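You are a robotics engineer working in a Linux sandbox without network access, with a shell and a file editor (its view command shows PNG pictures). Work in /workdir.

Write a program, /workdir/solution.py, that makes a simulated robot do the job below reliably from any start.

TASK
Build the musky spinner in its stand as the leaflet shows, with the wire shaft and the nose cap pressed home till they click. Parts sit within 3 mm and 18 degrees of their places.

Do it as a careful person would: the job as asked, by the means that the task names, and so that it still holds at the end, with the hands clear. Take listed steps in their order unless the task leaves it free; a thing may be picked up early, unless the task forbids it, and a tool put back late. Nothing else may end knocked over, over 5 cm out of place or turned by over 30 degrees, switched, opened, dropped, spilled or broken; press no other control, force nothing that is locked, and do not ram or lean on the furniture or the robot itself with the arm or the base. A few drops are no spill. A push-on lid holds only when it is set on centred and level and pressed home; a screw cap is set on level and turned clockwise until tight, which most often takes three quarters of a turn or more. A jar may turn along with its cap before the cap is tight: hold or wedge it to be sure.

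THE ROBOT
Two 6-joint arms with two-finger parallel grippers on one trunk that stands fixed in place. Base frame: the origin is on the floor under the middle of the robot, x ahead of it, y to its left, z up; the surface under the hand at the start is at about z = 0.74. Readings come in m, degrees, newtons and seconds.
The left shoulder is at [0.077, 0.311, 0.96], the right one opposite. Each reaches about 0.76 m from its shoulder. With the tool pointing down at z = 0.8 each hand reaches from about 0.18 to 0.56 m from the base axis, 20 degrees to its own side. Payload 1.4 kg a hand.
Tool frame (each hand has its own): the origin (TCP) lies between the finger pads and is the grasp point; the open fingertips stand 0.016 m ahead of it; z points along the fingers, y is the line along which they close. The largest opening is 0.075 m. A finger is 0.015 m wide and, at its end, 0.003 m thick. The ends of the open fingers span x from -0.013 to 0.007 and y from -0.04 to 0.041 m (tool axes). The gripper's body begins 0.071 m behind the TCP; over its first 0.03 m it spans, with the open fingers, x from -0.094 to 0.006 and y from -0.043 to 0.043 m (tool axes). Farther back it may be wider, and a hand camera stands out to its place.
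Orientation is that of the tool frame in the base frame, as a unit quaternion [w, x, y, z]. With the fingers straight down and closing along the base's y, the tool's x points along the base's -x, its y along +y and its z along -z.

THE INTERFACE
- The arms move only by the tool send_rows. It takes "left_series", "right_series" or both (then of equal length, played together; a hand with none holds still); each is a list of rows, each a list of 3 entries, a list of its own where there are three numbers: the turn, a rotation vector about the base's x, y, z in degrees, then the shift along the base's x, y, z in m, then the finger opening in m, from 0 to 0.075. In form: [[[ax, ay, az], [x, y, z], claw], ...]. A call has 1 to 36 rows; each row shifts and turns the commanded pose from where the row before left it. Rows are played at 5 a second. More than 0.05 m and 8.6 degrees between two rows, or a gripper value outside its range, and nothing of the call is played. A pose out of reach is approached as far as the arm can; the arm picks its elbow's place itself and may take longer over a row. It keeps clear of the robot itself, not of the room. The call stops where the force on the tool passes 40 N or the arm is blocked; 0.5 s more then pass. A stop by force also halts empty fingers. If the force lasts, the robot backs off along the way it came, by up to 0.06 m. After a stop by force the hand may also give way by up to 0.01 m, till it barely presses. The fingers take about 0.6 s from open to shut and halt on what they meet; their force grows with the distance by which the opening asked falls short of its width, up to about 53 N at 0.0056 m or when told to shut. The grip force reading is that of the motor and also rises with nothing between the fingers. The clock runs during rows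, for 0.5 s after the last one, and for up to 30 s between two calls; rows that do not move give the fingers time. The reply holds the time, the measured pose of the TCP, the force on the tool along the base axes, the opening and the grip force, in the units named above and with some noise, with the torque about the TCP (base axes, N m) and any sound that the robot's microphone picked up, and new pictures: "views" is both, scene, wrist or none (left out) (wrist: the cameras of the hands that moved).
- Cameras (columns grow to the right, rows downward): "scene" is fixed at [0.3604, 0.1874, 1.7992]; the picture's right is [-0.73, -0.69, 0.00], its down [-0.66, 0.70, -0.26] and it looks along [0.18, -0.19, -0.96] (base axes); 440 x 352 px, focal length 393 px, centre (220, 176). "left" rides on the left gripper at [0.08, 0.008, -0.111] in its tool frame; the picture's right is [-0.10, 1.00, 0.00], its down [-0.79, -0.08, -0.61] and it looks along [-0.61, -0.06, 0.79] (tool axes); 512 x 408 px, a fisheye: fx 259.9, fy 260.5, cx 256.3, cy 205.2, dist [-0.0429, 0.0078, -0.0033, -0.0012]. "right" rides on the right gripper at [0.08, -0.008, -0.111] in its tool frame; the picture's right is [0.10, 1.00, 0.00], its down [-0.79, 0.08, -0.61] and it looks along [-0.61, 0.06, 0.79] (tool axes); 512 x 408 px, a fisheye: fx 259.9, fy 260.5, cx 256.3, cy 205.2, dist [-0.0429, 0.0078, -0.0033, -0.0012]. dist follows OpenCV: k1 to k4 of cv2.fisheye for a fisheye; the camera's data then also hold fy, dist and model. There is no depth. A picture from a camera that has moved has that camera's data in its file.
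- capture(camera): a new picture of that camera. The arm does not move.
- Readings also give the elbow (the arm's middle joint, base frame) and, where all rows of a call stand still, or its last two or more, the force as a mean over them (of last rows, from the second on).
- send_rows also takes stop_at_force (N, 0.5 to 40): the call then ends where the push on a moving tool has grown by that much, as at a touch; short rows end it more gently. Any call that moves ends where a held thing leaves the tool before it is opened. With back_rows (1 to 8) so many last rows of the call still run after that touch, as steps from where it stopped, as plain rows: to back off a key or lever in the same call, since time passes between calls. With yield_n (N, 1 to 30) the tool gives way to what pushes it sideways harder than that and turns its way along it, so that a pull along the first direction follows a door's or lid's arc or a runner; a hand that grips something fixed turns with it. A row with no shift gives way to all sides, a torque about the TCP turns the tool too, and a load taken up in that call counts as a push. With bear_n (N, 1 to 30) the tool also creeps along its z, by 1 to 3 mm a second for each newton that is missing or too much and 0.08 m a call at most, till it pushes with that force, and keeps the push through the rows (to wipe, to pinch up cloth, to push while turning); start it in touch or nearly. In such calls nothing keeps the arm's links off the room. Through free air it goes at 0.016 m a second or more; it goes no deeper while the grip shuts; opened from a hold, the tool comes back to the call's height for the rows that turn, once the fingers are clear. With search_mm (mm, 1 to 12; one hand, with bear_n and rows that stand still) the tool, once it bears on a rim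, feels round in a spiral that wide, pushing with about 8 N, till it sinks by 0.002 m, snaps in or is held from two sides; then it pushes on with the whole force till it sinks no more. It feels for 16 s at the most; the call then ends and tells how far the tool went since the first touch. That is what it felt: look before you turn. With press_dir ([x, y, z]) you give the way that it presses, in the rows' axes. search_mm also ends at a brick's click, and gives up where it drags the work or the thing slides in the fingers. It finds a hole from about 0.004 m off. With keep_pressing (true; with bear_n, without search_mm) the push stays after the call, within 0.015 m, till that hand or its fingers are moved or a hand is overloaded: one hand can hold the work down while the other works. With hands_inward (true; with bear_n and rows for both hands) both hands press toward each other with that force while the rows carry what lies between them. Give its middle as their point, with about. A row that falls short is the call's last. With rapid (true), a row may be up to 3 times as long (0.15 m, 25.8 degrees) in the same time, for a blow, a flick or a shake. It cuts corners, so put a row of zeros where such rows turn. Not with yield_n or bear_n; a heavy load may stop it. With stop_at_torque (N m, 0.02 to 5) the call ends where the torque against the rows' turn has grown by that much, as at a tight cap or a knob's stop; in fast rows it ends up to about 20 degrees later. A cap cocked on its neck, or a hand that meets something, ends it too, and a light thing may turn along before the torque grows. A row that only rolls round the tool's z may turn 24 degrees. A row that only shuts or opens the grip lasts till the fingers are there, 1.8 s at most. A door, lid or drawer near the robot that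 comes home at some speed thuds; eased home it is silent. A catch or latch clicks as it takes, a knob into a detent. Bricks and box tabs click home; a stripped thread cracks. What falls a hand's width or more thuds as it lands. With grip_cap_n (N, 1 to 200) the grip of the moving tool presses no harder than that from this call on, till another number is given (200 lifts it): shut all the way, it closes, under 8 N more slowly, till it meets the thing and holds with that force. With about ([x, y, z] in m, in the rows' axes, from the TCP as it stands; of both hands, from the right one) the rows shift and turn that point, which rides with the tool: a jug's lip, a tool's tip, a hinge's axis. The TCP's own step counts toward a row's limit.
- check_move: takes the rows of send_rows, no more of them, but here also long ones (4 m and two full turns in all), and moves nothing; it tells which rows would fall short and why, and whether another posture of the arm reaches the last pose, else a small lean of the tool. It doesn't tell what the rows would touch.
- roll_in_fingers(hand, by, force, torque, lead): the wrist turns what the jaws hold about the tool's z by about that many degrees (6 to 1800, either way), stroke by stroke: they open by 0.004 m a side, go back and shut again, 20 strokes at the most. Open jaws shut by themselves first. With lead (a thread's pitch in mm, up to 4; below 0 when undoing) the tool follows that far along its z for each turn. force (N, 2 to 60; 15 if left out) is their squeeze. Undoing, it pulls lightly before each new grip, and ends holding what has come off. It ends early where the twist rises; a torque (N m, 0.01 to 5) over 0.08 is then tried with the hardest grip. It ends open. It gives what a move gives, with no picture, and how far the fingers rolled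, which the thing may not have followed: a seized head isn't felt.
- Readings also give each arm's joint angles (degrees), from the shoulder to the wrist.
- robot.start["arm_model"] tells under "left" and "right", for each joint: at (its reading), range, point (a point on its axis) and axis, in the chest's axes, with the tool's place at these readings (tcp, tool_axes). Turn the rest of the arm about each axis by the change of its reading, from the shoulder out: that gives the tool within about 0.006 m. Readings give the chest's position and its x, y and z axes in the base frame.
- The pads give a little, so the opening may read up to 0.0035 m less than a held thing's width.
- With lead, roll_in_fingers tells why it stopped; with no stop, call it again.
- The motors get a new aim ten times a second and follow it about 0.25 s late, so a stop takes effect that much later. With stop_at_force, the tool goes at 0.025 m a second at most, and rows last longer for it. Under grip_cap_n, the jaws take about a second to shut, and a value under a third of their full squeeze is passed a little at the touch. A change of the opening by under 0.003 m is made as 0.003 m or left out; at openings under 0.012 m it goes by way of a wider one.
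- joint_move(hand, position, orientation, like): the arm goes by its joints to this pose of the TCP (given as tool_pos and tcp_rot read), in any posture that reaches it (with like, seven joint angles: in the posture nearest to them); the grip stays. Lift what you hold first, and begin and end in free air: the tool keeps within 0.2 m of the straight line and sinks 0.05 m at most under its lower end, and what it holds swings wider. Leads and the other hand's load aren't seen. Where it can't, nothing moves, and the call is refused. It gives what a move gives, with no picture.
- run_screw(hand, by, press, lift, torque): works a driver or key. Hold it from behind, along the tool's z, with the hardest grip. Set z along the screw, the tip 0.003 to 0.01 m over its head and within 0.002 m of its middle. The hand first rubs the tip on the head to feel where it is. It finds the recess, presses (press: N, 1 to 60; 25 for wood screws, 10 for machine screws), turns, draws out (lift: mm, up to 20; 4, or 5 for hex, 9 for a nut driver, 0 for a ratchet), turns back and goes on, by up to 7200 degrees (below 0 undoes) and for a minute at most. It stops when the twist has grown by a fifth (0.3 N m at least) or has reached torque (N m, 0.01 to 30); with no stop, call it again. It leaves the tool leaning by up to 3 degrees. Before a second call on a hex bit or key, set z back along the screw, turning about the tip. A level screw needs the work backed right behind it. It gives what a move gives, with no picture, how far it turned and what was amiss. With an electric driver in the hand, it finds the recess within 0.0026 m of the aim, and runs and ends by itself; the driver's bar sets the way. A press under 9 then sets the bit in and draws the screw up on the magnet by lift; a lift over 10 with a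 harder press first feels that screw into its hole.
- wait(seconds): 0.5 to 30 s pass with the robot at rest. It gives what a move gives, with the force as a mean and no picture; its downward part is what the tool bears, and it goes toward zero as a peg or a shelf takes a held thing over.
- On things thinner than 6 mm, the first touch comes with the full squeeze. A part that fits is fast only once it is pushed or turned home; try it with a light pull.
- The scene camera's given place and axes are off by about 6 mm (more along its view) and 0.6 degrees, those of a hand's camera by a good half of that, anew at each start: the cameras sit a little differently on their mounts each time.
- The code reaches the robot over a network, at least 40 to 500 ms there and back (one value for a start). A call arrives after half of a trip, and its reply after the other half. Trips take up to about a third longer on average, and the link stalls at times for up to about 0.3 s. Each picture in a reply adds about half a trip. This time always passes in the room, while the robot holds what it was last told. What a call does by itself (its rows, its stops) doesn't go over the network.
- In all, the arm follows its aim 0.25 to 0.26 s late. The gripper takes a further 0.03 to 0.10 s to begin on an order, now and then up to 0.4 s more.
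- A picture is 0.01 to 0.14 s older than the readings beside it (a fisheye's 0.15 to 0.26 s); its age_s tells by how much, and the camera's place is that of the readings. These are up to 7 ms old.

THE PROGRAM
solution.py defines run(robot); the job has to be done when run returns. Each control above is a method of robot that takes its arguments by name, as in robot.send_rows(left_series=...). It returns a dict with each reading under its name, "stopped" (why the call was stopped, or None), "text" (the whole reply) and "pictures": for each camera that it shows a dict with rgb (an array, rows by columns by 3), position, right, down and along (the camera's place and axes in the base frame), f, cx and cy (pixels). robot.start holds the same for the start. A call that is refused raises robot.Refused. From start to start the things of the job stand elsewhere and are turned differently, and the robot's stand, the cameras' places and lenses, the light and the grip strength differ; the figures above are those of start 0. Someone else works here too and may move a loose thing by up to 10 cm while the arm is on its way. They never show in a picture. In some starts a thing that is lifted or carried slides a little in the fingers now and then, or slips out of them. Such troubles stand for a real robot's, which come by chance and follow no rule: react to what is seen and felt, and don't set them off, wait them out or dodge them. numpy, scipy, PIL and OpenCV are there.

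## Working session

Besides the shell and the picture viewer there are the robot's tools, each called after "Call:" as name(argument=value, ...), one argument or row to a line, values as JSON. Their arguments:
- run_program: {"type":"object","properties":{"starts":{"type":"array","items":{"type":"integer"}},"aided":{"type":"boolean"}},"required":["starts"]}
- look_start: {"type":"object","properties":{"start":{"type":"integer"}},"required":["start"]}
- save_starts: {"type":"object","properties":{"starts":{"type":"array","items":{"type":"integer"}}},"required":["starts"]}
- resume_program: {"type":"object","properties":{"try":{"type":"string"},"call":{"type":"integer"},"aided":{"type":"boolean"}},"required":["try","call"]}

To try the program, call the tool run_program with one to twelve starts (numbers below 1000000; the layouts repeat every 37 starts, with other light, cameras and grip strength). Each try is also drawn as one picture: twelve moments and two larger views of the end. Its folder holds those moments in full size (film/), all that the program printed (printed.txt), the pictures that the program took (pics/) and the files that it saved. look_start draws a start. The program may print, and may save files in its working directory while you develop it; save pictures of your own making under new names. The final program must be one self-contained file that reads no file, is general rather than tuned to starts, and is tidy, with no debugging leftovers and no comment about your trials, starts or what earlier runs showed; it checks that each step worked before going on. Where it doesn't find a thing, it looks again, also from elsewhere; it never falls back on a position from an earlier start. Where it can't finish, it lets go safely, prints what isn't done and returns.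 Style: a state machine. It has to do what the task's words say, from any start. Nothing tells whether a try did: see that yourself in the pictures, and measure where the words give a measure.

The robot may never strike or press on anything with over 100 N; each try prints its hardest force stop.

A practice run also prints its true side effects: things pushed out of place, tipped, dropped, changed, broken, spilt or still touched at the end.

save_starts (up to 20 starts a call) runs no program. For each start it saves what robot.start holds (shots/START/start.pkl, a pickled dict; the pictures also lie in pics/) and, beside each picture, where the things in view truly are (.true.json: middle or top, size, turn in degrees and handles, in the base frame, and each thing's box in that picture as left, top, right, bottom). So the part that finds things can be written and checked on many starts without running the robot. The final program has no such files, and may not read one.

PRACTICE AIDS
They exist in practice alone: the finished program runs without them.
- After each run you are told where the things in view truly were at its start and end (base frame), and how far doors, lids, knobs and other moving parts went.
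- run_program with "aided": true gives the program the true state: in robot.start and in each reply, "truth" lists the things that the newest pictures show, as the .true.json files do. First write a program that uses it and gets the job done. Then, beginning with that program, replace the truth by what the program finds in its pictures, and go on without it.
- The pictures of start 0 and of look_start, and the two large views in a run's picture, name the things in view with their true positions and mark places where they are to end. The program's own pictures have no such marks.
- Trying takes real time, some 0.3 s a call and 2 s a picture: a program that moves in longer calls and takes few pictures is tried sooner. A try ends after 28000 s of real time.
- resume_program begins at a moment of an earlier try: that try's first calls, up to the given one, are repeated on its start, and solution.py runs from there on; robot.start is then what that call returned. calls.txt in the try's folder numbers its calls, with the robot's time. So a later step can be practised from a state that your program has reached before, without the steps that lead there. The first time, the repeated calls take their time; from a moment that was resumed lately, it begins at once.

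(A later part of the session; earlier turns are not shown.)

```bash
cd /workdir && cat src/a_geom.py src/b_shapes.py
```

```text
"""Builds a musky spinner on its stand with two arms and their hand cameras."""
import copy
import functools
import heapq
import itertools
import math
import re

import cv2
import numpy as np
from scipy.spatial import ConvexHull, cKDTree
from scipy.spatial.transform import Rotation

cv2.setNumThreads(1)
MM = 1e-3
DEG = math.pi / 180
UP = np.array([0.0, 0.0, 1.0])


# ---------------------------------------------------------------- geometry

def unit(v):
    v = np.asarray(v, float)
    return v / (np.linalg.norm(v, axis=-1, keepdims=True) + 1e-12)


def cross(a, b):
    a, b = np.asarray(a, float), np.asarray(b, float)
    return a[..., [1, 2, 0]] * b[..., [2, 0, 1]] - a[..., [2, 0, 1]] * b[..., [1, 2, 0]]


def rot(v):
    """Rotation matrix of a rotation vector."""
    return cv2.Rodrigues(np.array(v, float))[0]


def rotvec(R):
    """Rotation vector of a rotation matrix."""
    v = 0.5 * np.array([R[2, 1] - R[1, 2], R[0, 2] - R[2, 0], R[1, 0] - R[0, 1]])
    s, c = math.sqrt(v @ v), 0.5 * (R[0, 0] + R[1, 1] + R[2, 2] - 1)
    if c < -0.9:
        return Rotation.from_matrix(R).as_rotvec()
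    return v * (math.atan2(s, c) / s) if s > 1e-9 else v


def pose(p=(0, 0, 0), R=None):
    T = np.eye(4)
    T[:3, 3] = p
    if R is not None:
        T[:3, :3] = R
    return T


def inverse(T):
    return pose(-T[:3, :3].T @ T[:3, 3], T[:3, :3].T)


def apply(T, X):
    return np.asarray(X, float) @ T[:3, :3].T + T[:3, 3]


def shifted(T, d):
    return pose(T[:3, 3] + d, T[:3, :3])


def backed(T, distance):
    """A tool's pose, drawn back along its fingers."""
    return shifted(T, -distance * T[:3, 2])


def nudged(T, d):
    """T shifted by d[:3] and turned about its own origin by d[3:], both in world axes."""
    return pose(T[:3, 3] + d[:3], rot(d[3:]) @ T[:3, :3])


def difference(A, B):
    """The nudge that takes pose B to pose A."""
    return np.concatenate([A[:3, 3] - B[:3, 3], rotvec(A[:3, :3] @ B[:3, :3].T)])


def yawed(angle):
    return rot([0, 0, angle])


def yaw_of(v):
    return math.atan2(v[1], v[0])


def wrap(angle, period=2 * math.pi):
    return (angle + period / 2) % period - period / 2


def angle_between(a, b):
    return math.acos(np.clip(unit(a) @ unit(b), -1, 1))


def turn_onto(a, b):
    """The smallest rotation that takes direction a to direction b."""
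    return rot(unit(cross(a, b)) * angle_between(a, b))


def tool_axes(heading, pitch, roll=0.0):
    """Fingers leaning from straight down toward the heading by the pitch; the camera is behind."""
    return yawed(heading) @ rot([0, -pitch, 0]) @ np.diag([-1.0, 1.0, -1.0]) @ yawed(roll)


class Chain:
    """Kinematics of one arm."""
    REST = np.radians([0, 0, 90, 0, 90, 0])
    LOW = np.radians([-140, -60, 20, -84, 6, -114])
    HIGH = np.radians([165, 114, 171, 84, 174, 114])

    def __init__(self, side):
        y = 0.3 * side
        self.side = side
        self.points = np.array([[.06, y, .96], [.08, y, .96], [.08, y, 1.224],
                                [.325, y, 1.284], [.399, y, 1.3235], [.4343, y, 1.284]])
        self.axes = np.array([[0, 0, -side], [0, 1, 0], [0, 1, 0],
                              [0, 1, 0], [0, 0, side], [-side, 0, 0]], float)
        self.tool = pose([.5654, y, 1.24], [[0, 0, 1], [0, 1, 0], [-1, 0, 0]])

    def links(self, q):
        """The tool's pose, a point on each joint's axis, and the axes."""
        R, t = np.eye(3), np.zeros(3)
        points, axes = np.empty((6, 3)), np.empty((6, 3))
        for j in range(6):
            points[j], axes[j] = R @ self.points[j] + t, R @ self.axes[j]
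            R = R @ rot(self.axes[j] * (q[j] - self.REST[j]))
            t = points[j] - R @ self.points[j]
        return pose(t, R) @ self.tool, points, axes

    def forward(self, q):
        return self.links(q)[0]

    def jacobian(self, q):
        T, points, axes = self.links(q)
        return T, np.vstack([cross(axes, T[:3, 3] - points).T, axes.T])

    def bearing(self, p):
        """Heading from the shoulder to a point."""
        return yaw_of(np.asarray(p)[:2] - self.points[0, :2])

    def strain(self, q):
        """A cost that grows as the joints near the ends of their ranges."""
        return float((((2 * q - self.LOW - self.HIGH) / (self.HIGH - self.LOW)) ** 4).sum())

    def solve(self, T, q=None, slack=0.0):
        """Joint angles that put the tool at T, or None."""
        if q is None:
            q = np.array([-self.side * self.bearing(T[:3, 3]), .5, 1.6, .6, 1.57, 0])
        weight = np.array([1, 1, 1, .2, .2, .2])
        last = np.inf
        for step in range(40):
            now, J = self.jacobian(q)
            error, J = difference(T, now) * weight, J * weight[:, None]
            size = math.sqrt(error @ error)
            if size < 1e-5:
                return q
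            if step > 8 and size > 0.97 * last:
                break
            last = size
            d = np.linalg.solve(J.T @ J + 1e-5 * np.eye(6), J.T @ error)
            q = np.clip(q + d * min(1, 0.5 / np.abs(d).max()), self.LOW - slack, self.HIGH + slack)
        return None


# ---------------------------------------------------------------- shapes (sizes in mm)

class Piece:
    """A convex solid given by points on it, or a wire or an edge given by points along it.

    A piece without a colour only hides others. zone tells which points of its outline can be trusted."""

    def __init__(self, points, colour, kind='solid', zone=None):
        self.points = np.asarray(points, float) * MM
        self.colour, self.kind, self.zone = colour, kind, zone

    def skin(self):
        """Points a few millimetres apart all over the piece."""
        if self.kind != 'solid':
            return self.points
        step = np.clip(np.ptp(self.points, axis=0).max() / 8, 3 * MM, 12 * MM)
        cloud = []
        for a, b, c in self.points[ConvexHull(self.points).simplices]:
            n = int(2 * max(np.linalg.norm(b - a), np.linalg.norm(c - a), np.linalg.norm(c - b)) / step) + 1
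            cloud += [a + (b - a) * i / n + (c - a) * j / n for i in range(n + 1) for j in range(n + 1 - i)]
        cloud = np.array(cloud)
        cloud = cloud[np.argsort(-np.linalg.norm(cloud - cloud.mean(0), axis=1))]
        return cloud[np.unique(np.floor(cloud / step), axis=0, return_index=True)[1]]

    def faces(self):
        return np.unique(ConvexHull(self.points).equations.round(5), axis=0)

    def placed(self, T):
        return Piece(apply(T, self.points) / MM, self.colour, self.kind)

    def distance(self, X):
        """A lower bound of the distances of points from this solid."""
        return (self.faces[:, :3] @ X.T + self.faces[:, 3:]).max(0)

    def meets(self, eye, rays):
        """How far each ray from the eye goes before it meets this solid; infinite where it misses."""
        slope = rays @ self.faces[:, :3].T + 1e-12
        t = -(self.faces[:, :3] @ eye + self.faces[:, 3]) / slope
        enter, leave = np.where(slope < 0, t, 0).max(1), np.where(slope > 0, t, np.inf).min(1)
        return np.where(enter < leave, enter, np.inf)


def turned(profile, colour, at=(0, 0), sides=24):
    """A solid of revolution about z; the profile lists (radius, height)."""
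    a = np.arange(sides) * 2 * math.pi / sides
    grow = 2 / (1 + math.cos(math.pi / sides))
    rings = [np.column_stack([at[0] + grow * r * np.cos(a), at[1] + grow * r * np.sin(a), np.full(sides, z)])
             for r, z in profile]
    return Piece(np.vstack(rings), colour)


def box(x, y, z, colour):
    return Piece(list(itertools.product(x, y, z)), colour)


def near_tips(X):
    return X[:, 2] > -0.028


FINGER = [[(7, .2, 13.7), (-4.5, 0, 13.7), (7, 2.7, 13.7), (-4.4, 2.7, 13.7)],
          [(7.1, .3, -9.4), (-24.9, .6, -9.4), (6.4, 7.1, -9.4), (-24.7, 7.1, -9.4)],
          [(7.1, 2, -40), (-52.6, 2.8, -40), (7.5, 17.2, -40), (-52, 17.2, -40)],
          [(7.5, 1, -68), (-80, 1, -68), (7.5, 30, -68), (-80, 30, -68), (7.5, 28, -54), (-60, 28, -54)]]
FINGER_PIECES = [Piece(a + b, None) for a, b in zip(FINGER, FINGER[1:])]
PALM = box((-94, 8), (-46, 46), (-102, -63), None)
HAND_PIECES = [PALM, box((-78, -10), (-34, 34), (-145, -102), None), box((-10, 80), (-13, 13), (-126, -110), None)]
PAD = np.array([2.0, 0.0, 8.2]) * MM


def gripper(opening):
    """The fingers and the palm in the tool's frame."""
    pieces = [PALM]
    for side, (k, piece) in itertools.product((1, -1), enumerate(FINGER_PIECES)):
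        points = (piece.points + [0, opening / 2, 0]) * [1, side, 1] / MM
        pieces.append(Piece(points, 'black' if k < 2 else None, zone=near_tips))
    return pieces


def bead(colour):
    return [turned([(r, 6 + side * z) for r, z in ((3.8, 6), (5.6, 4), (6.5, 2), (6.8, 0)) for side in (1, -1)],
                   colour)]


def twin_spoon(length, width, colour):
    """A hub with its foot at the origin and two blades that hang from it in the xz plane."""
    pieces = [turned([(5.4, 0), (6, .6), (6, 15.4), (5.4, 16)], 'steel')]
    a, flare = np.arange(32)[:, None] * math.pi / 16, 34.2 * DEG
    for side in (1, -1):
        along = np.array([side * math.sin(flare), 0, -math.cos(flare)])
        normal = np.array([side * math.cos(flare), 0, math.sin(flare)])
        rim = np.cos(a) * along * length / 2 + np.sin(a) * [0, width / 2, 0]
        middle = np.array([side * 8.1, 0, 2.2]) + along * length / 2
        pieces.append(Piece(np.vstack([middle + rim, middle + .7 * rim + .8 * normal,
                                       middle + .7 * rim - .8 * normal]), colour))
    return pieces


class Design:
    """What is known of a part before it is seen. Its origin is at its foot, z along its bore.

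    pinch: the height at which it is gripped, and its width there. seat: its place in the kit, if it has one.
    rests: its tilts at rest, in degrees. leans: the angles between the fingers and its bore that suit it best."""

    def __init__(self, name, pieces, height, pinch, seat=None, rests=(0, 90), leans=(42, 50, 34, 58), weight=0.0):
        self.name, self.pieces, self.rests, self.weight = name, pieces, rests, weight
        self.height, self.pinch_height, self.width = height * MM, pinch[0] * MM, pinch[1] * MM
        self.seat = None if seat is None else np.array(seat) * MM
        self.leans = leans + tuple(a for a in (66, 74, 82, 90, 25, 100, 12, 110, 0) if a not in leans)
        self.bladed, self.tiny = 'spoon' in name, 'bead' in name
        self.colour = pieces[self.bladed].colour
        self.mark = np.vstack([piece.points for piece in pieces if piece.colour == self.colour])
        self.points = np.vstack([piece.points for piece in pieces])


WIRE_LENGTH = 201 * MM
STAND = Design('stand', [turned([(11.8, 16), (11.8, 61.3), (11.1, 62)], 'brass'),
                         turned([(54.4, 0), (54.4, 15), (53.4, 16)], 'black', sides=48)], 62, (50, 24),
               rests=(0,), leans=(30, 20, 40, 48), weight=8.5)
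SHAFT = Design('wire shaft', [turned([(7.6, 0), (7.6, 10.5), (6.6, 11.5)], 'red'),
                              turned([(3.4, -12), (3.4, 0)], 'steel'), turned([(3.4, -18.5), (3.4, -12)], None),
                              Piece([(0, 0, z) for z in np.linspace(14, WIRE_LENGTH / MM, 48)], 'steel', 'wire')],
               11.5, (9.5, 16), (90, 125, 24.5), rests=(88,), leans=(58, 62, 55))
SKIRT = Design('skirt', [turned([(14.5, 0), (16.6, 3), (15.4, 15), (12, 27), (7.6, 38)], 'orange'),
                         turned([(7, 38), (7, 47.3), (6.3, 48)], 'black')],
               48, (45.5, 14), rests=(0, 100), leans=(57, 50, 42, 34))
BULLET = Design('bullet weight', [turned([(7.2, 0), (7.8, 1), (7.8, 9), (7.3, 14), (6.2, 18), (4.3, 22)], 'purple')],
                22, (10.5, 16), (-90, 130, 14), leans=(57, 50, 42, 34))
BODY = Design('brass body', [turned([(4.1, 0), (5.6, 4), (6.7, 9), (7, 18), (6.6, 22), (4.9, 26)], 'brass')],
              26, (15, 14), (-70, 200, 14))
FIRST_RED = Design('first red bead', bead('red'), 12, (6.5, 14), (-100, -130, 14), leans=(50, 42, 34))
SECOND_RED = Design('second red bead', bead('red'), 12, (6.5, 14), (-30, -200, 14))
GREEN = Design('green bead', bead('green'), 12, (6.5, 14), (-100, -200, 14))
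WHITE = Design('white bead', bead('white'), 12, (6.5, 14), (-30, -130, 14))
LARGE_SPOON = Design('large twin spoon', twin_spoon(46.3, 32.4, 'brass'), 16, (12, 12), rests=(0, 110))
SMALL_SPOON = Design('small twin spoon', twin_spoon(34.1, 24.6, 'silver'), 16, (12, 12), rests=(104, 0))
NOSE = Design('nose cap', [turned([(6, 0), (6.7, .7), (6.9, 13.3), (4.2, 18.2)], 'black'),
                           turned([(3, 18.2), (4.5, 22), (2, 26)], None, sides=8)], 26, (10.5, 14), (-10, 140, 14))
PRESSED = (SHAFT, NOSE)
LEAFLET = [SHAFT, SKIRT, BULLET, FIRST_RED, BODY, GREEN, LARGE_SPOON, WHITE, SECOND_RED, SMALL_SPOON, NOSE]

# The kit's board gives the frame of the work: its top's middle is the origin, x leads away from the robot.
BOARD = np.array([170, 280]) * MM
TABLE = -9 * MM
RIM = np.array([(-169.8, -279.7, -.9), (169.2, -279.7, -.9), (169.2, 279.8, -.9), (-169.8, 279.8, -.9)]) * MM
PEGS = ([turned([(4.3, .6), (4.3, 14)], 'wood', d.seat[:2] / MM) for d in LEAFLET[2:] if d.seat is not None]
        + [turned([(4.3, .6), (4.3, 38)], 'wood', (100, -100)), turned([(4.3, .6), (4.3, 45.2)], 'wood', (90, -210)),
           turned([(7.4, 0), (7.4, 7.5)], 'wood', (95, 223)), box((73, 107), (108, 142), (0, 24.5), 'wood')])
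LABEL = np.array([(-165.4, -80.3, .2), (-150.7, -80.3, .2), (-150.7, 80.3, .2), (-165.4, 80.3, .2)]) * MM
FIELD = np.array([(-185, -292, -9), (225, -292, -9), (225, 292, -9), (-185, 292, -9)]) * MM
# Room left for what stands beside and behind the board.
KEEP_OUT = [box((-200, 200), (297, 700), (-20, 75), None), box((-200, 200), (325, 700), (-20, 130), None),
            box((-160, 160), (-700, -298), (-20, 56), None), box((240, 600), (-400, 400), (-20, 300), None)]


def ground(X):
    """The height of the board or the table under points."""
    return np.where((np.abs(np.asarray(X)[..., :2]) < BOARD).all(-1), 0.0, TABLE)


def board_edges(eye):
    """The edges of the board's label, and those of the board that show against the table from there."""
    def sides(corners):
        return list(zip(corners, np.roll(corners, -1, 0)))

    rim = [(a, b) for a, b in sides(RIM) if (eye - a) @ cross(b - a, UP) < 0]
    return [Piece(np.linspace(a, b, 22)[1:-1] / MM, 'board', 'edge') for a, b in rim + sides(LABEL)]
```

```bash
cd /workdir && cat src/c_vision.py
```

```text
# ---------------------------------------------------------------- fitting shapes to pictures

class Frame:
    """A pose that a fit may change. spread: how far, as shifts and turns in the given axes."""

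    def __init__(self, T, spread=(0,) * 6, axes=None):
        self.T = np.array(T, float)
        self.loosen(spread, axes)

    def loosen(self, spread, axes=None):
        self.prior = self.T.copy()
        basis = np.kron(np.eye(2), np.eye(3) if axes is None else axes) * np.asarray(spread, float)
        self.basis = basis[:, np.asarray(spread) > 0]
        self.x = np.zeros(self.basis.shape[1])
        self.information = np.eye(len(self.x))
        return self

    def step(self, dx):
        self.x = self.x + dx
        self.T = nudged(self.prior, self.basis @ self.x)

    @property
    def p(self):
        return self.T[:3, 3]


class Body(Frame):
    """A rigid thing made of convex pieces."""

    def __init__(self, pieces, T, spread=(0,) * 6, axes=None, weight=1.0):
        super().__init__(T, spread, axes)
        self.pieces, self.weight = pieces, weight


class View(Frame):
    """A fisheye picture and the pose of its camera."""

    def __init__(self, picture, T, spread=(0,) * 6):
        super().__init__(T, spread)
        self.focal = np.array([picture['f'], picture.get('fy', picture['f'])], float)
        self.centre = np.array([picture['cx'], picture['cy']], float)
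        self.lens = picture['dist']
        rgb = np.asarray(picture['rgb'], np.float32)
        rgb = rgb * (100 / np.percentile(rgb[::4, ::4].mean(2), 75))
        self.image = cv2.GaussianBlur(rgb, (0, 0), 0.6)
        self.height, self.width = rgb.shape[:2]
        step = np.linalg.norm(self.image[40:-40:3, 92:-90:3] - self.image[40:-40:3, 90:-92:3], axis=2)
        self.grain = max(1.0, float(np.median(step)))
        self.own = []
        self.tensor = None

    def bend(self, angle):
        a, k = np.minimum(angle, 1.3) ** 2, self.lens
        return 1 + a * (k[0] + a * (k[1] + a * (k[2] + a * k[3])))

    def pixels(self, Y):
        """Pixels of points given in the camera's frame."""
        r = np.hypot(Y[..., 0], Y[..., 1]) + 1e-12
        angle = np.arctan2(r, Y[..., 2])
        return Y[..., :2] * (angle * self.bend(angle) / r)[..., None] * self.focal + self.centre

    def project(self, X):
        return self.pixels((np.asarray(X, float) - self.p) @ self.T[:3, :3])

    def trace(self, corners):
        """The whole pixels along a closed figure with these corners."""
        X = np.vstack([np.linspace(a, b, 25) for a, b in zip(corners, np.roll(corners, -1, 0))])
        return np.round(self.project(X)).astype(np.int32)

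    def directions(self, uv):
        """Directions of pixels in the camera's frame."""
        x = (np.asarray(uv, float) - self.centre) / self.focal
        r = np.hypot(x[..., 0], x[..., 1]) + 1e-12
        angle = r
        for _ in range(6):
            angle = r / self.bend(angle)
        return np.concatenate([x * (np.sin(angle) / r)[..., None], np.cos(angle)[..., None]], -1)

    def rays(self, uv):
        return self.directions(uv) @ self.T[:3, :3].T

    def inside(self, uv, margin=3):
        d = uv - self.centre
        return ((uv[..., 0] > margin) & (uv[..., 0] < self.width - 1 - margin)
                & (uv[..., 1] > margin) & (uv[..., 1] < self.height - 1 - margin)
                & (np.hypot(d[..., 0], d[..., 1]) < 0.96 * self.focal[0] - margin))

    def sample(self, uv, image=None):
        image = self.image if image is None else image
        grid = np.asarray(uv, np.float32)
        flat = grid.reshape(-1, grid.shape[-2], 2)
        out = cv2.remap(image, flat, None, cv2.INTER_LINEAR, borderMode=cv2.BORDER_REPLICATE)
        return out.reshape(grid.shape[:-1] + image.shape[2:])

    def own_outlines(self):
        found = [Outline(self, body, piece, 8.0) for body in self.own for piece in body.pieces]
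        return [o for o in found if len(o.X)]

    def edge_support(self, uv, normal):
        """From 0 to 1: how clearly the picture has an edge with that normal at these pixels."""
        if self.tensor is None:
            gx, gy = (cv2.Sobel(self.image, cv2.CV_32F, i, 1 - i, scale=0.25) for i in (1, 0))
            self.tensor = np.dstack([(gx * gx).sum(2), (gx * gy).sum(2), (gy * gy).sum(2)])
        J = self.sample(uv, self.tensor)
        nx, ny = normal[..., 0], normal[..., 1]
        across = J[..., 0] * nx * nx + 2 * J[..., 1] * nx * ny + J[..., 2] * ny * ny
        strength = np.sqrt(np.maximum(0, across - 2 * (J[..., 0] + J[..., 2] - across)))
        return strength / (strength + 5 * self.grain)


class Outline:
    """Points along the silhouette of one piece in one view."""

    def __init__(self, view, body, piece, spacing):
        self.body, self.piece = body, piece
        M = inverse(view.T) @ body.T
        Y = apply(M, piece.points)
        middle = Y.mean(0)
        self.X = np.zeros((0, 3))
        if Y[:, 2].max() < 0.01:
            return
        if piece.kind == 'solid':
            along = unit(middle)
            first = unit(cross(along, [0.3, 1.0, 0.1]))
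            flat = Y @ np.array([first, cross(along, first)]).T / np.maximum(Y @ along, 1e-3)[:, None]
            order = cv2.convexHull(flat.astype(np.float32), returnPoints=False)[:, 0]
            order = np.append(order, order[0])
        else:
            order = np.arange(len(Y))
        corners, rays = piece.points[order], unit(Y[order])
        length = np.append(0, np.cumsum(np.linalg.norm(np.diff(rays, axis=0), axis=1))) * view.focal[0]
        count = int(np.clip(length[-1] / spacing, 6, 120))
        s = (np.arange(2 * count + 1) / (2 * count)) * length[-1]
        X = np.column_stack([np.interp(s, length, corners[:, i]) for i in range(3)])
        Y = apply(M, X)
        uv = view.pixels(Y)
        tangent = unit(uv[2::2] - uv[:-2:2])
        self.polygon, self.X, self.uv = uv.astype(np.float32), X[1::2], uv[1::2]
        self.low, self.high = uv.min(0), uv.max(0)
        self.depth, self.camera = np.linalg.norm(Y[1::2], axis=1), inverse(M)
        self.normal = np.column_stack([tangent[:, 1], -tangent[:, 0]])
        self.usable = view.inside(self.uv) & (piece.kind == 'solid' or Y[1::2, 2] > 0.01)
        if piece.zone is not None:
            self.usable &= piece.zone(self.X)

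    def meets(self, rays):
        """How far rays, given in the camera's frame, go before they meet the piece."""
        return self.piece.meets(self.camera[:3, 3], rays @ self.camera[:3, :3].T)


def outlines(view, bodies, spacing=2.5):
    """The silhouettes of the bodies, with the hidden stretches marked as not usable."""
    found = [Outline(view, body, piece, spacing) for body in bodies + view.own for piece in body.pieces]
    found = [o for o in found if len(o.X) and view.inside(o.uv, -30).any()]
    solids = [o for o in found if o.piece.kind == 'solid']
    low, high = np.array([o.low for o in solids]) - 4, np.array([o.high for o in solids]) + 4
    for o in found:
        o.usable &= o.body.weight > 0 and o.piece.colour is not None
        if not solids or not o.usable.any():
            continue
        gap = (3.5 if o.piece.kind == 'wire' else 1.6) * o.normal
        rays = view.directions(np.stack([o.uv + gap, o.uv - gap])).reshape(-1, 3)
        for k in np.flatnonzero(((low < o.high) & (high > o.low)).all(1)):
            if solids[k] is not o:
                outside, inside = solids[k].meets(rays).reshape(2, -1)
                if solids[k].piece.colour == o.piece.colour:
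                    o.usable &= np.isinf(outside)
                o.usable &= np.minimum(outside, inside) > o.depth - 1 * MM
    return [o for o in found if o.usable.any()]


def ridge_profile(profile):
    """How much each sample differs from both its neighbours 3 pixels away (samples every half pixel)."""
    before, after = profile[:, 6:-6] - profile[:, :-12], profile[:, 6:-6] - profile[:, 12:]
    return np.maximum(0, np.linalg.norm(before + after, axis=2) - np.linalg.norm(before - after, axis=2)) / 2


def find_edges(view, o, reach):
    """For each usable point of an outline: the offset of the nearest clear edge, and its strength."""
    uv, normal = o.uv[o.usable], o.normal[o.usable]
    pad = 3.0 if o.piece.kind == 'wire' else 0.75
    s = np.arange(-reach - 0.5 - pad, reach + 0.51 + pad, 0.5)
    points = uv[:, None] + normal[:, None] * s[:, None]
    along = 0.7 * normal[:, None, ::-1] * [1, -1]
    profile = (view.sample(points + along) + view.sample(points - along)) / 2
    if o.piece.kind == 'wire':
        strength, s = ridge_profile(profile), s[6:-6]
    else:
        strength, s = np.linalg.norm(profile[:, 3:] - profile[:, :-3], axis=2), s[:-3] + 0.75
    a, b, c = strength[:, :-2], strength[:, 1:-1], strength[:, 2:]
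    score = ((b >= a) & (b > c)) * b / (b + 6 * view.grain) * np.exp(-0.5 * (s[1:-1] / (0.8 * reach)) ** 2)
    rows, best = np.arange(len(uv)), score.argmax(1)
    a, b, c = a[rows, best], b[rows, best], c[rows, best]
    offset = s[1:-1][best] + 0.25 * (a - c) / np.minimum(a - 2 * b + c, -1e-6)
    clear = (score[rows, best] > 0) * np.clip(b / view.grain / 2.5 - 0.6, 0, 1)
    return np.clip(offset, -reach - 1, reach + 1), clear


def fit(views, bodies, reaches=(5, 3, 2, 1.5)):
    """Moves the loose views and bodies till the silhouettes lie on the pictures' edges.

    Sets body.seen: for each view, the numbers of outline points that are in sight and that match."""
    frames = [f for f in views + bodies + [b for v in views for b in v.own] if len(f.x)]
    ends = np.cumsum([0] + [len(f.x) for f in frames])
    slot = {id(f): slice(a, b) for f, a, b in zip(frames, ends, ends[1:])}
    for reach in reaches:
        planes = []
        for view in views:
            for o in outlines(view, bodies):
                offset, clear = find_edges(view, o, reach)
                normal = o.normal[o.usable]
                uv = o.uv[o.usable] + normal * offset[:, None]
                plane = unit(cross(view.directions(uv), view.directions(uv + normal[:, ::-1] * [1, -1])))
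                planes.append((view, o.body, o.X[o.usable], plane, clear))
        scale = max(0.45, 0.3 * reach)
        for _ in range(3):
            H = np.eye(ends[-1])
            g = np.concatenate([f.x for f in frames] + [[]])
            for body in bodies + [b for v in views for b in v.own]:
                body.seen = np.zeros((len(views), 2))
            for view, body, X, plane, clear in planes:
                W = apply(body.T, X)
                arm = W - view.p
                slope = plane @ view.T[:3, :3].T * (view.focal[0] / np.linalg.norm(arm, axis=1))[:, None]
                miss = (slope * arm).sum(1)
                body.seen[views.index(view)] += len(X), (clear * (np.abs(miss) < 1)).sum()
                weight = body.weight * clear / (1 + (miss / scale) ** 2) ** 2 / (2 * scale) ** 2
                J = np.zeros((len(X), ends[-1]))
                if len(body.x):
                    J[:, slot[id(body)]] = np.hstack([slope, cross(W - body.p, slope)]) @ body.basis
                if len(view.x):
                    J[:, slot[id(view)]] = -np.hstack([slope, cross(arm, slope)]) @ view.basis
                H += J.T @ (J * weight[:, None])
                g += J.T @ (weight * miss)
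            if not frames:
                return
            dx = -np.linalg.solve(H, g)
            for f in frames:
                f.step(dx[slot[id(f)]])
    covariance = np.linalg.inv(H)
    for f in frames:
        f.information = np.linalg.inv(covariance[slot[id(f)], slot[id(f)]])


def match(body, view=slice(None)):
    """The share of a fitted body's visible outline that lies on edges."""
    total, good = body.seen[view].reshape(-1, 2).sum(0)
    return good / max(total, 12)


def best_shift(view, bodies, reach, others=()):
    """The picture shift, up to the reach in pixels, that best lays the bodies' outlines on edges."""
    found = [o for o in outlines(view, list(bodies) + list(others), 3.5) if o.body in bodies
             and o.piece.kind != 'wire']
    if not found:
        return np.zeros(2), 0.0
    uv = np.vstack([o.uv[o.usable] for o in found])
    normal = np.vstack([o.normal[o.usable] for o in found])
    steps = np.arange(-round(reach), round(reach) + 1)
    shifts = np.array(list(itertools.product(steps, steps)), float)
    score = view.edge_support(uv + shifts[:, None], normal).mean(1)
    best = np.argmax(score * (1 - 0.15 * (shifts ** 2).sum(1) / reach ** 2))
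    return shifts[best], float(score[best])


def slide(view, frame, bodies, point, reach, others=()):
    """Coarse fit: moves the frame, a body or the view, so that the bodies round the point meet the picture."""
    shift, score = best_shift(view, bodies, reach, others)
    ray = view.rays(view.project(point) + shift)
    across = np.eye(3) - np.outer(ray, ray)
    J = across @ np.hstack([np.eye(3), cross(np.eye(3), point - frame.p).T]) @ frame.basis
    wanted = across @ (point - view.p)
    frame.step(np.linalg.lstsq(J, wanted if frame is view else -wanted, rcond=1e-3)[0])
    return score


def sweep(views, body, offsets, others=()):
    """For each offset of the body: how well its outlines lie on the edges of the views."""
    total, count = np.zeros(len(offsets)), np.full(len(offsets), 15.0)
    for view in views:
        found = [o for o in outlines(view, [body] + list(others), 4.0) if o.body is body]
        if found:
            X = apply(body.T, np.vstack([o.X[o.usable] for o in found]))
            uv = view.project(X + np.asarray(offsets)[:, None])
            seen = view.inside(uv)
            total += (view.edge_support(uv, np.vstack([o.normal[o.usable] for o in found])) * seen).sum(1)
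            count += seen.sum(1)
    return total / count


def support(view, body, others):
    """From 0 to 1: how well the visible outline of a body lies on the edges of a view."""
    found = [o for o in outlines(view, [body] + others, 1.5) if o.body is body]
    edges = [view.edge_support(o.uv[o.usable], o.normal[o.usable]) for o in found]
    return sum(e.sum() for e in edges) / (8 + sum(len(e) for e in edges))


def grid(reach, step):
    """Level offsets out to the reach."""
    s = np.arange(-round(reach / step), round(reach / step) + 1) * step
    return np.array([(x, y, 0.0) for x in s for y in s if math.hypot(x, y) <= reach + 1e-9])
```

```bash
cd /workdir && cat src/d_hand.py
```

```text
# ---------------------------------------------------------------- one arm

class Trouble(Exception):
    """A step did not work out; the state machine decides what to try next."""


class Hand:
    """An arm with its gripper and camera. Poses are true ones, in the frame of the board."""
    # Errors between readings and truth: joint zeros, place of the shoulder, tool, sag, gear play.
    USUAL = np.concatenate([np.zeros(10), [-0.7 * DEG], np.zeros(7), np.radians([.04, .05, .25, -.11, -.03, -.035])])
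    SPREAD = np.concatenate([np.radians([4, 1, 1, 3, 3, 3]), [.04, .04, .003], np.radians([.5, .5, .01]),
                             [.0007] * 3, np.radians([.15] * 3), np.radians([.02, .03, .15, .03, .02, .02])])
    PLAY = 0.125 * DEG
    FRICTION = np.radians([.1, .24, .14, .14, .06, .05])
    STIFFNESS = np.array([80.0, 80.0, 80.0, 10.0, 10.0, 10.0])

    def __init__(self, robot, name):
        self.robot, self.name = robot, name
        self.side = 1 if name == 'left' else -1
        self.chain = Chain(self.side)
        self.origin = np.zeros(3)
        self.errors, self.drift = self.USUAL.copy(), pose()
        self.q, self.play = None, np.zeros(6)
        self.load, self.way = np.zeros(6), np.zeros(6)
        self.read(robot.start)
        self.aim, self.claw = self.q.copy(), 0.075
        self.mount = inverse(self.chain.forward(self.q)) @ self.camera_as_read(robot.start['pictures'][name])
        self.held, self.burden, self.clicked = None, 0.0, False

    @staticmethod
    def camera_as_read(picture):
        U, _, V = np.linalg.svd(np.array([picture['right'], picture['down'], picture['along']], float).T)
        return pose(picture['position'], U @ V)

    def read(self, reply):
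        """Takes the joint angles from a reply, sharpened by the finer readings of the tool's pose."""
        w, x, y, z = reply[self.name + '_tcp_rot']
        tool = pose(reply[self.name + '_tool_pos'], Rotation.from_quat([x, y, z, w]).as_matrix())
        q = np.radians(np.delete(reply[self.name + '_joint angles'], 2))
        T, J = self.chain.jacobian(q)
        weight = np.repeat([5.0, 0.7], 3)
        q = q + np.linalg.lstsq(np.vstack([J * weight[:, None], np.eye(6)]),
                                np.append(difference(tool, T) * weight, np.zeros(6)), rcond=None)[0]
        self.pass_through(q)
        self.opening = reply[self.name + '_opening']
        self.force = np.array(reply[self.name + '_wrist_force'])

    def pass_through(self, q):
        if self.q is not None:
            self.play = np.clip(self.play + (q - self.q) / self.PLAY, -1, 1)
        self.q = q

    # -- from readings to truth and back

    def bent(self, q, play, errors):
        """The true joint angles at these readings."""
        T, points, axes = self.chain.links(q)
        masses = np.array([1.5, 1.0, 0.45, 0.4, 0.6])
        centres = np.vstack([(points[1:5] + points[2:]) / 2, apply(T, [-0.04, 0, -0.09])])
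        outward = cross(axes[1], UP)
        torque = [9.81 * masses[j - 1:] @ ((centres[j - 1:] - points[j]) @ outward) for j in (1, 2, 3)]
        true = q + errors[:6]
        true[1:4] += errors[18:21] * torque
        true[[0, 4, 5]] += errors[21:] * play[[0, 4, 5]]
        return true

    def base(self, errors):
        shoulder = self.chain.points[0]
        return self.drift @ nudged(pose(shoulder - self.origin), errors[6:12]) @ pose(-shoulder)

    def tool_at(self, q, play=None, errors=None):
        errors = self.errors if errors is None else errors
        true = self.bent(q, self.play if play is None else play, errors)
        return self.base(errors) @ self.chain.forward(true) @ nudged(pose(), errors[12:18])

    @property
    def T(self):
        return self.tool_at(self.q)

    @property
    def pads(self):
        return apply(self.T, PAD)

    @property
    def shoulder(self):
        return apply(self.base(self.errors), self.chain.points[0])

    def bearing(self, point):
        return yaw_of(point - self.shoulder)

    def span(self, points):
        """The level distance of points from the shoulder."""
        return np.linalg.norm((points - self.shoulder)[..., :2], axis=-1)

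    def solve(self, T, near=None, slack=0.0):
        """The readings at which the tool is truly at T, or None."""
        goal = inverse(self.base(self.errors)) @ T @ inverse(nudged(pose(), self.errors[12:18]))
        true = self.chain.solve(goal, None if near is None else near + self.errors[:6], slack)
        if true is None:
            return None
        q = true - self.errors[:6]
        q = q + true - self.bent(q, self.play, self.errors)
        room = 3 * DEG + slack
        return q if ((q > Chain.LOW - room) & (q < Chain.HIGH + room)).all() else None

    def calibrate(self, misses, rounds=3):
        """Fits the errors so that misses(errors), in standard deviations, become small."""
        for _ in range(rounds):
            r = misses(self.errors)
            J = np.array([misses(self.errors + 1e-3 * d) - r for d in np.diag(self.SPREAD)]).T / 1e-3
            x, dx = (self.errors - self.USUAL) / self.SPREAD, np.zeros(len(self.SPREAD))
            for k in range(5):
                w = 1 / (1 + ((r + J @ dx) / 2.5) ** 2) if k else np.ones(len(r))
                dx = -np.linalg.solve(J.T @ (J * w[:, None]) + np.eye(len(x)), J.T @ (w * r) + x)
            self.errors = self.errors + dx * self.SPREAD

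    # -- moving

    def give(self, force, q):
        """How far the joints' aims have to lead for the pads to exert this force."""
        T, J = self.chain.jacobian(q + self.errors[:6])
        return J.T @ np.append(force, cross(T[:3, :3] @ PAD, force)) / self.STIFFNESS

    def lead(self, q):
        """How far the aims lead the joints there, for their load, their friction and what the hand carries."""
        return self.load + self.way * self.FRICTION + self.give(self.burden * UP, q)

    def play_rows(self, aims, hold=0, picture=False, **options):
        """Leads the joints' aims through these angles, a row each, and reads where the arm has got to."""
        poses = [self.chain.forward(q) for q in [self.aim] + list(aims)]
        places = np.round([T[:3, 3] - poses[0][:3, 3] for T in poses], 4)
        rows = [[np.degrees(difference(b, a)[3:]).tolist(), step.tolist(), float(self.claw)]
                for a, b, step in zip(poses, poses[1:], np.diff(places, axis=0))]
        rows += [[[0, 0, 0], [0, 0, 0], float(self.claw)]] * max(hold, 3 * picture)
        lag = self.lead(self.q) - self.way * self.FRICTION
        for aim in aims[:-2]:
            self.pass_through(np.clip(self.q, aim - lag - self.FRICTION, aim - lag + self.FRICTION))
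        for first in range(0, len(rows), 36):
            views = 'wrist' if picture and first + 36 >= len(rows) else 'none'
            try:
                reply = self.robot.send_rows(**{self.name + '_series': rows[first:first + 36]}, views=views, **options)
            except self.robot.Refused as refusal:
                reply = dict(self.robot.wait(seconds=0.5), stopped=str(refusal))
            self.clicked |= re.search('heard:.*(snap|click)', reply['text']) is not None
            if reply['stopped']:
                self.read(reply)
                self.aim, self.load = self.q, -self.give(self.burden * UP, self.q)
                raise Trouble(reply['stopped'])
        self.read(reply)
        self.aim = aims[-1] if len(aims) else self.aim
        return reply

    def drive(self, path, free=True, **options):
        """Makes the joints follow a path. free: the tool touches nothing, so where they end tells their load."""
        start, aims = self.q, []
        for last, q in zip([start] + path, path):
            self.way = np.clip(self.way + (q - last) / (0.25 * DEG), -1, 1)
            aims.append(q + self.lead(q))
        reply = self.play_rows(aims, **options)
        if free:
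            trust = 0.9 if np.abs(self.q - start).max() > 5 * DEG else 0.55
            self.load = self.load + trust * (self.aim - self.q - self.lead(self.q))
        return reply

    def bear(self, weight):
        """Takes up a weight that rests in the fingers, or gives it back to its support, without moving it."""
        change, self.burden = self.give((weight - self.burden) * UP, self.q), weight
        if change.any():
            self.play_rows([self.aim + change * share for share in np.linspace(0.1, 1, 10)], hold=2)

    def follow(self, corners, speed=0.03, **options):
        """Goes through joint angles on straight lines of the joints, easing in and out of each."""
        path, last = [], self.q
        for q in corners:
            mid = self.chain.forward((last + q) / 2)
            span = np.abs(difference(self.chain.forward(q), mid)) + np.abs(difference(mid, self.chain.forward(last)))
            n = math.ceil(max(np.linalg.norm(span[:3]) / speed, np.linalg.norm(span[3:]) / (5 * DEG),
                              np.abs(q - last).max() / (6 * DEG), 0.5) + 1)
            s = np.arange(1, n + 1) / n
            path += [last + (q - last) * t for t in s - 0.25 * np.sin(2 * math.pi * s) / (2 * math.pi)]
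            last = q
        return self.drive(path, **options)

    def line(self, T, step):
        """Joint angles along the straight way of the tool to T."""
        start = self.T
        d = difference(T, start)
        n = math.ceil(max(np.linalg.norm(d[:3]) / step, np.linalg.norm(d[3:]) / (3 * DEG), 1e-3))
        path = [self.q]
        for k in range(1, n + 1):
            path.append(self.solve(nudged(start, d * k / n), path[-1], slack=3 * DEG))
            if path[-1] is None:
                raise Trouble(f'the {self.name} arm cannot reach')
        return path[1:]

    def glide(self, T, step=0.006, **options):
        return self.drive(self.line(T, step), **options)

    def settle(self, T, within=1 * MM, tries=3):
        """Goes to T, and corrects till the pads are that near to their place."""
        for _ in range(tries):
            self.glide(T, 0.003)
            if np.linalg.norm(self.pads - apply(T, PAD)) < within:
                break

    def sway(self, shifts):
        """Leads the aim through shifts from where it is, and tells where the pads are then."""
        rest, J = self.aim, self.chain.jacobian(self.aim)[1]
        self.play_rows([rest + np.linalg.solve(J, np.append(d, [0, 0, 0])) for d in shifts], hold=2)
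        return self.pads

    def stir(self, radius):
        """Leads the aim twice round a level circle, and back to its middle."""
        self.sway([yawed(k * 50 * DEG) @ [radius, 0, 0] for k in range(15)] + [np.zeros(3)])

    def grip(self, opening, force=200, **options):
        self.claw = float(np.clip(opening, 0, 0.075))
        return self.play_rows([], hold=3, grip_cap_n=force, **options)

    # -- seeing

    def view(self, reply=None):
        """The hand camera's picture from a reply, or a new one, at the pose that the readings give."""
        if reply is None or self.name not in reply['pictures']:
            reply = self.robot.capture(camera=self.name)
        view = View(reply['pictures'][self.name], self.T @ self.mount)
        view.hand, view.q, view.play, view.tool = self, self.q, self.play, self.T
        view.own = [Body(gripper(self.opening), self.T, weight=0)]
        return view

    def find_mount(self):
        """Places the camera on the gripper by the outlines of the open fingers."""
        view = View(self.robot.capture(camera=self.name)['pictures'][self.name], self.mount, [.0025] * 3 + [.004] * 3)
        fingers = Body(gripper(self.opening), pose())
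        slide(view, view, [fingers], np.zeros(3), 14)
        fit([view], [fingers], (6, 4, 3, 2, 1.5))
        if match(fingers) > 0.8:
            self.mount = view.T
        return match(fingers) > 0.8

    # -- room

    def bones(self, q):
        """The joints of the arm from the shoulder to the gripper, and the tool's pose."""
        T, points, _ = self.chain.links(q + self.errors[:6])
        base = self.base(self.errors)
        return apply(base, points[1:]), base @ T

    def camera_box(self):
        return apply(self.mount, [0, 0, -0.01])

    def hull(self, opening):
        """Points on the gripper and its camera, in the tool's frame."""
        finger = np.vstack([p.skin for p in FINGER_PIECES]) + [0, opening / 2, 0]
        ball = self.camera_box() + 0.018 * unit([d for d in itertools.product((-1, 0, 1), repeat=3) if any(d)])
        return np.vstack([finger, finger * [1, -1, 1], ball] + [p.skin for p in HAND_PIECES])

    def cloud(self, q=None, opening=None):
        """Points on the whole arm, for the other one to keep clear of."""
        joints, T = self.bones(self.q if q is None else q)
        spine = np.vstack([np.linspace(a, b, 7) for a, b in zip(joints, joints[1:])])
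        flesh = spine[:, None] + 0.045 * np.vstack([np.eye(3), -np.eye(3)])
        return np.vstack([flesh.reshape(-1, 3), apply(T, self.hull(self.opening if opening is None else opening))])


class Room:
    """Distances between one arm and a cloud of points, the ground and what stands round the board."""
    LEVERS = np.array([.55, .55, .45, .27, .2, .14])

    def __init__(self, hand, points, opening, cargo=None, floor=-1.0):
        self.hand, self.points, self.opening, self.cargo, self.floor = hand, points, opening, cargo, floor
        self.hull = hand.hull(opening)

    def of_tool(self, T, ease=0.0):
        """ease: so much is added to the distances of the fingertips, which are placed more exactly."""
        local = apply(inverse(T), self.points)
        local = local[(np.abs(local - [0, 0, -0.06]) < [0.14, 0.11, 0.125]).all(1)]
        gaps = [0.05]
        if len(local):
            folded = np.column_stack([local[:, 0], np.abs(local[:, 1]) - self.opening / 2, local[:, 2]])
            gaps += [piece.distance(folded).min() + ease * share for piece, share in zip(FINGER_PIECES, (1, 1, 0.5))]
            gaps += [piece.distance(local).min() for piece in HAND_PIECES]
            gaps.append(np.linalg.norm(local - self.hand.camera_box(), axis=1).min() - 0.018)
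        X = apply(T, self.hull) + UP * ease * (self.hull[:, 2:] > -0.012)
        if self.cargo is not None:
            load = apply(T, self.cargo)
            near = self.points[((self.points > load.min(0) - 0.03) & (self.points < load.max(0) + 0.03)).all(1)]
            if len(near):
                gaps.append(cKDTree(load).query(near)[0].min() - 2 * MM)
            X = np.vstack([X, load])
        gaps.append((X[:, 2] - np.maximum(ground(X), self.floor)).min())
        return min(gaps + [zone.distance(X).min() for zone in KEEP_OUT])

    def of_arm(self, q, ease=0.0):
        joints, T = self.hand.bones(q)
        gap = min(self.of_tool(T, ease), joints[:, 2].min() - 0.05)
        high = self.points[self.points[:, 2] > joints[:, 2].min() - 0.09]
        if len(high):
            for a, b in zip(joints, joints[1:]):
                t = np.clip((high - a) @ (b - a) / ((b - a) @ (b - a)), 0, 1)
                gap = min(gap, np.linalg.norm(high - a - t[:, None] * (b - a), axis=1).min() - 0.045)
        return gap

    def passable(self, a, b, margins, most):
        """Whether the straight line of the joints from a to b keeps clear; the margins hold at its ends."""
        length = np.abs(b - a) @ self.LEVERS
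        s = 0.0
        while s < length:
            needed = min(most, margins[0] + 4 * most * s, margins[1] + 4 * most * (length - s))
            gap = self.of_arm(a + (b - a) * s / length)
            if gap < needed:
                return False
            s += max(gap, 0.012)
        return True

    def route(self, goal):
        """Corners of a clear way of the joints to the goal, with as wide a berth as can be had; or None."""
        hand = self.hand
        nodes = [hand.q, goal]
        for q, (up, back) in itertools.product(nodes[:2], ((.04, 0), (.1, 0), (0, .06), (.06, .1), (.16, .12))):
            T = hand.tool_at(q)
            nodes.append(hand.solve(shifted(T, up * UP - back * unit((T[:3, 3] - hand.shoulder) * [1, 1, 0])), q))
        nodes += [hand.solve(backed(hand.tool_at(q), 0.07), q) for q in nodes[:2]]
        for swing, posture in itertools.product((-15, 10, 35), ((-5, 105, 45), (15, 70, 20), (-25, 110, 40))):
            nodes.append(np.radians([swing, *posture, 90, 0]))
        nodes = [q for q in nodes if q is not None]
        margins = [self.of_arm(q) - 2 * MM for q in nodes]
        return self.shortest(nodes, margins, 0.022) or self.shortest(nodes, margins, 0.01)

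    def shortest(self, nodes, margins, most):
        """The shortest clear way from the first node to the second."""
        def length(a, b):
            return np.linalg.norm((nodes[a] - nodes[b]) * self.LEVERS)

        queue, done = [(0.0, 0.0, [0])], set()
        while queue:
            _, cost, way = heapq.heappop(queue)
            here = way[-1]
            if here in done or (len(way) > 1 and not self.passable(
                    nodes[way[-2]], nodes[here], (margins[way[-2]], margins[here]), most)):
                continue
            if here == 1:
                return [nodes[k] for k in way[1:]]
            done.add(here)
            for k in range(1, len(nodes)):
                if k not in done and (k == 1 or margins[k] > most / 2):
                    further = cost + length(here, k) + 0.03
                    heapq.heappush(queue, (further + length(k, 1), further, way + [k]))
        return None
```

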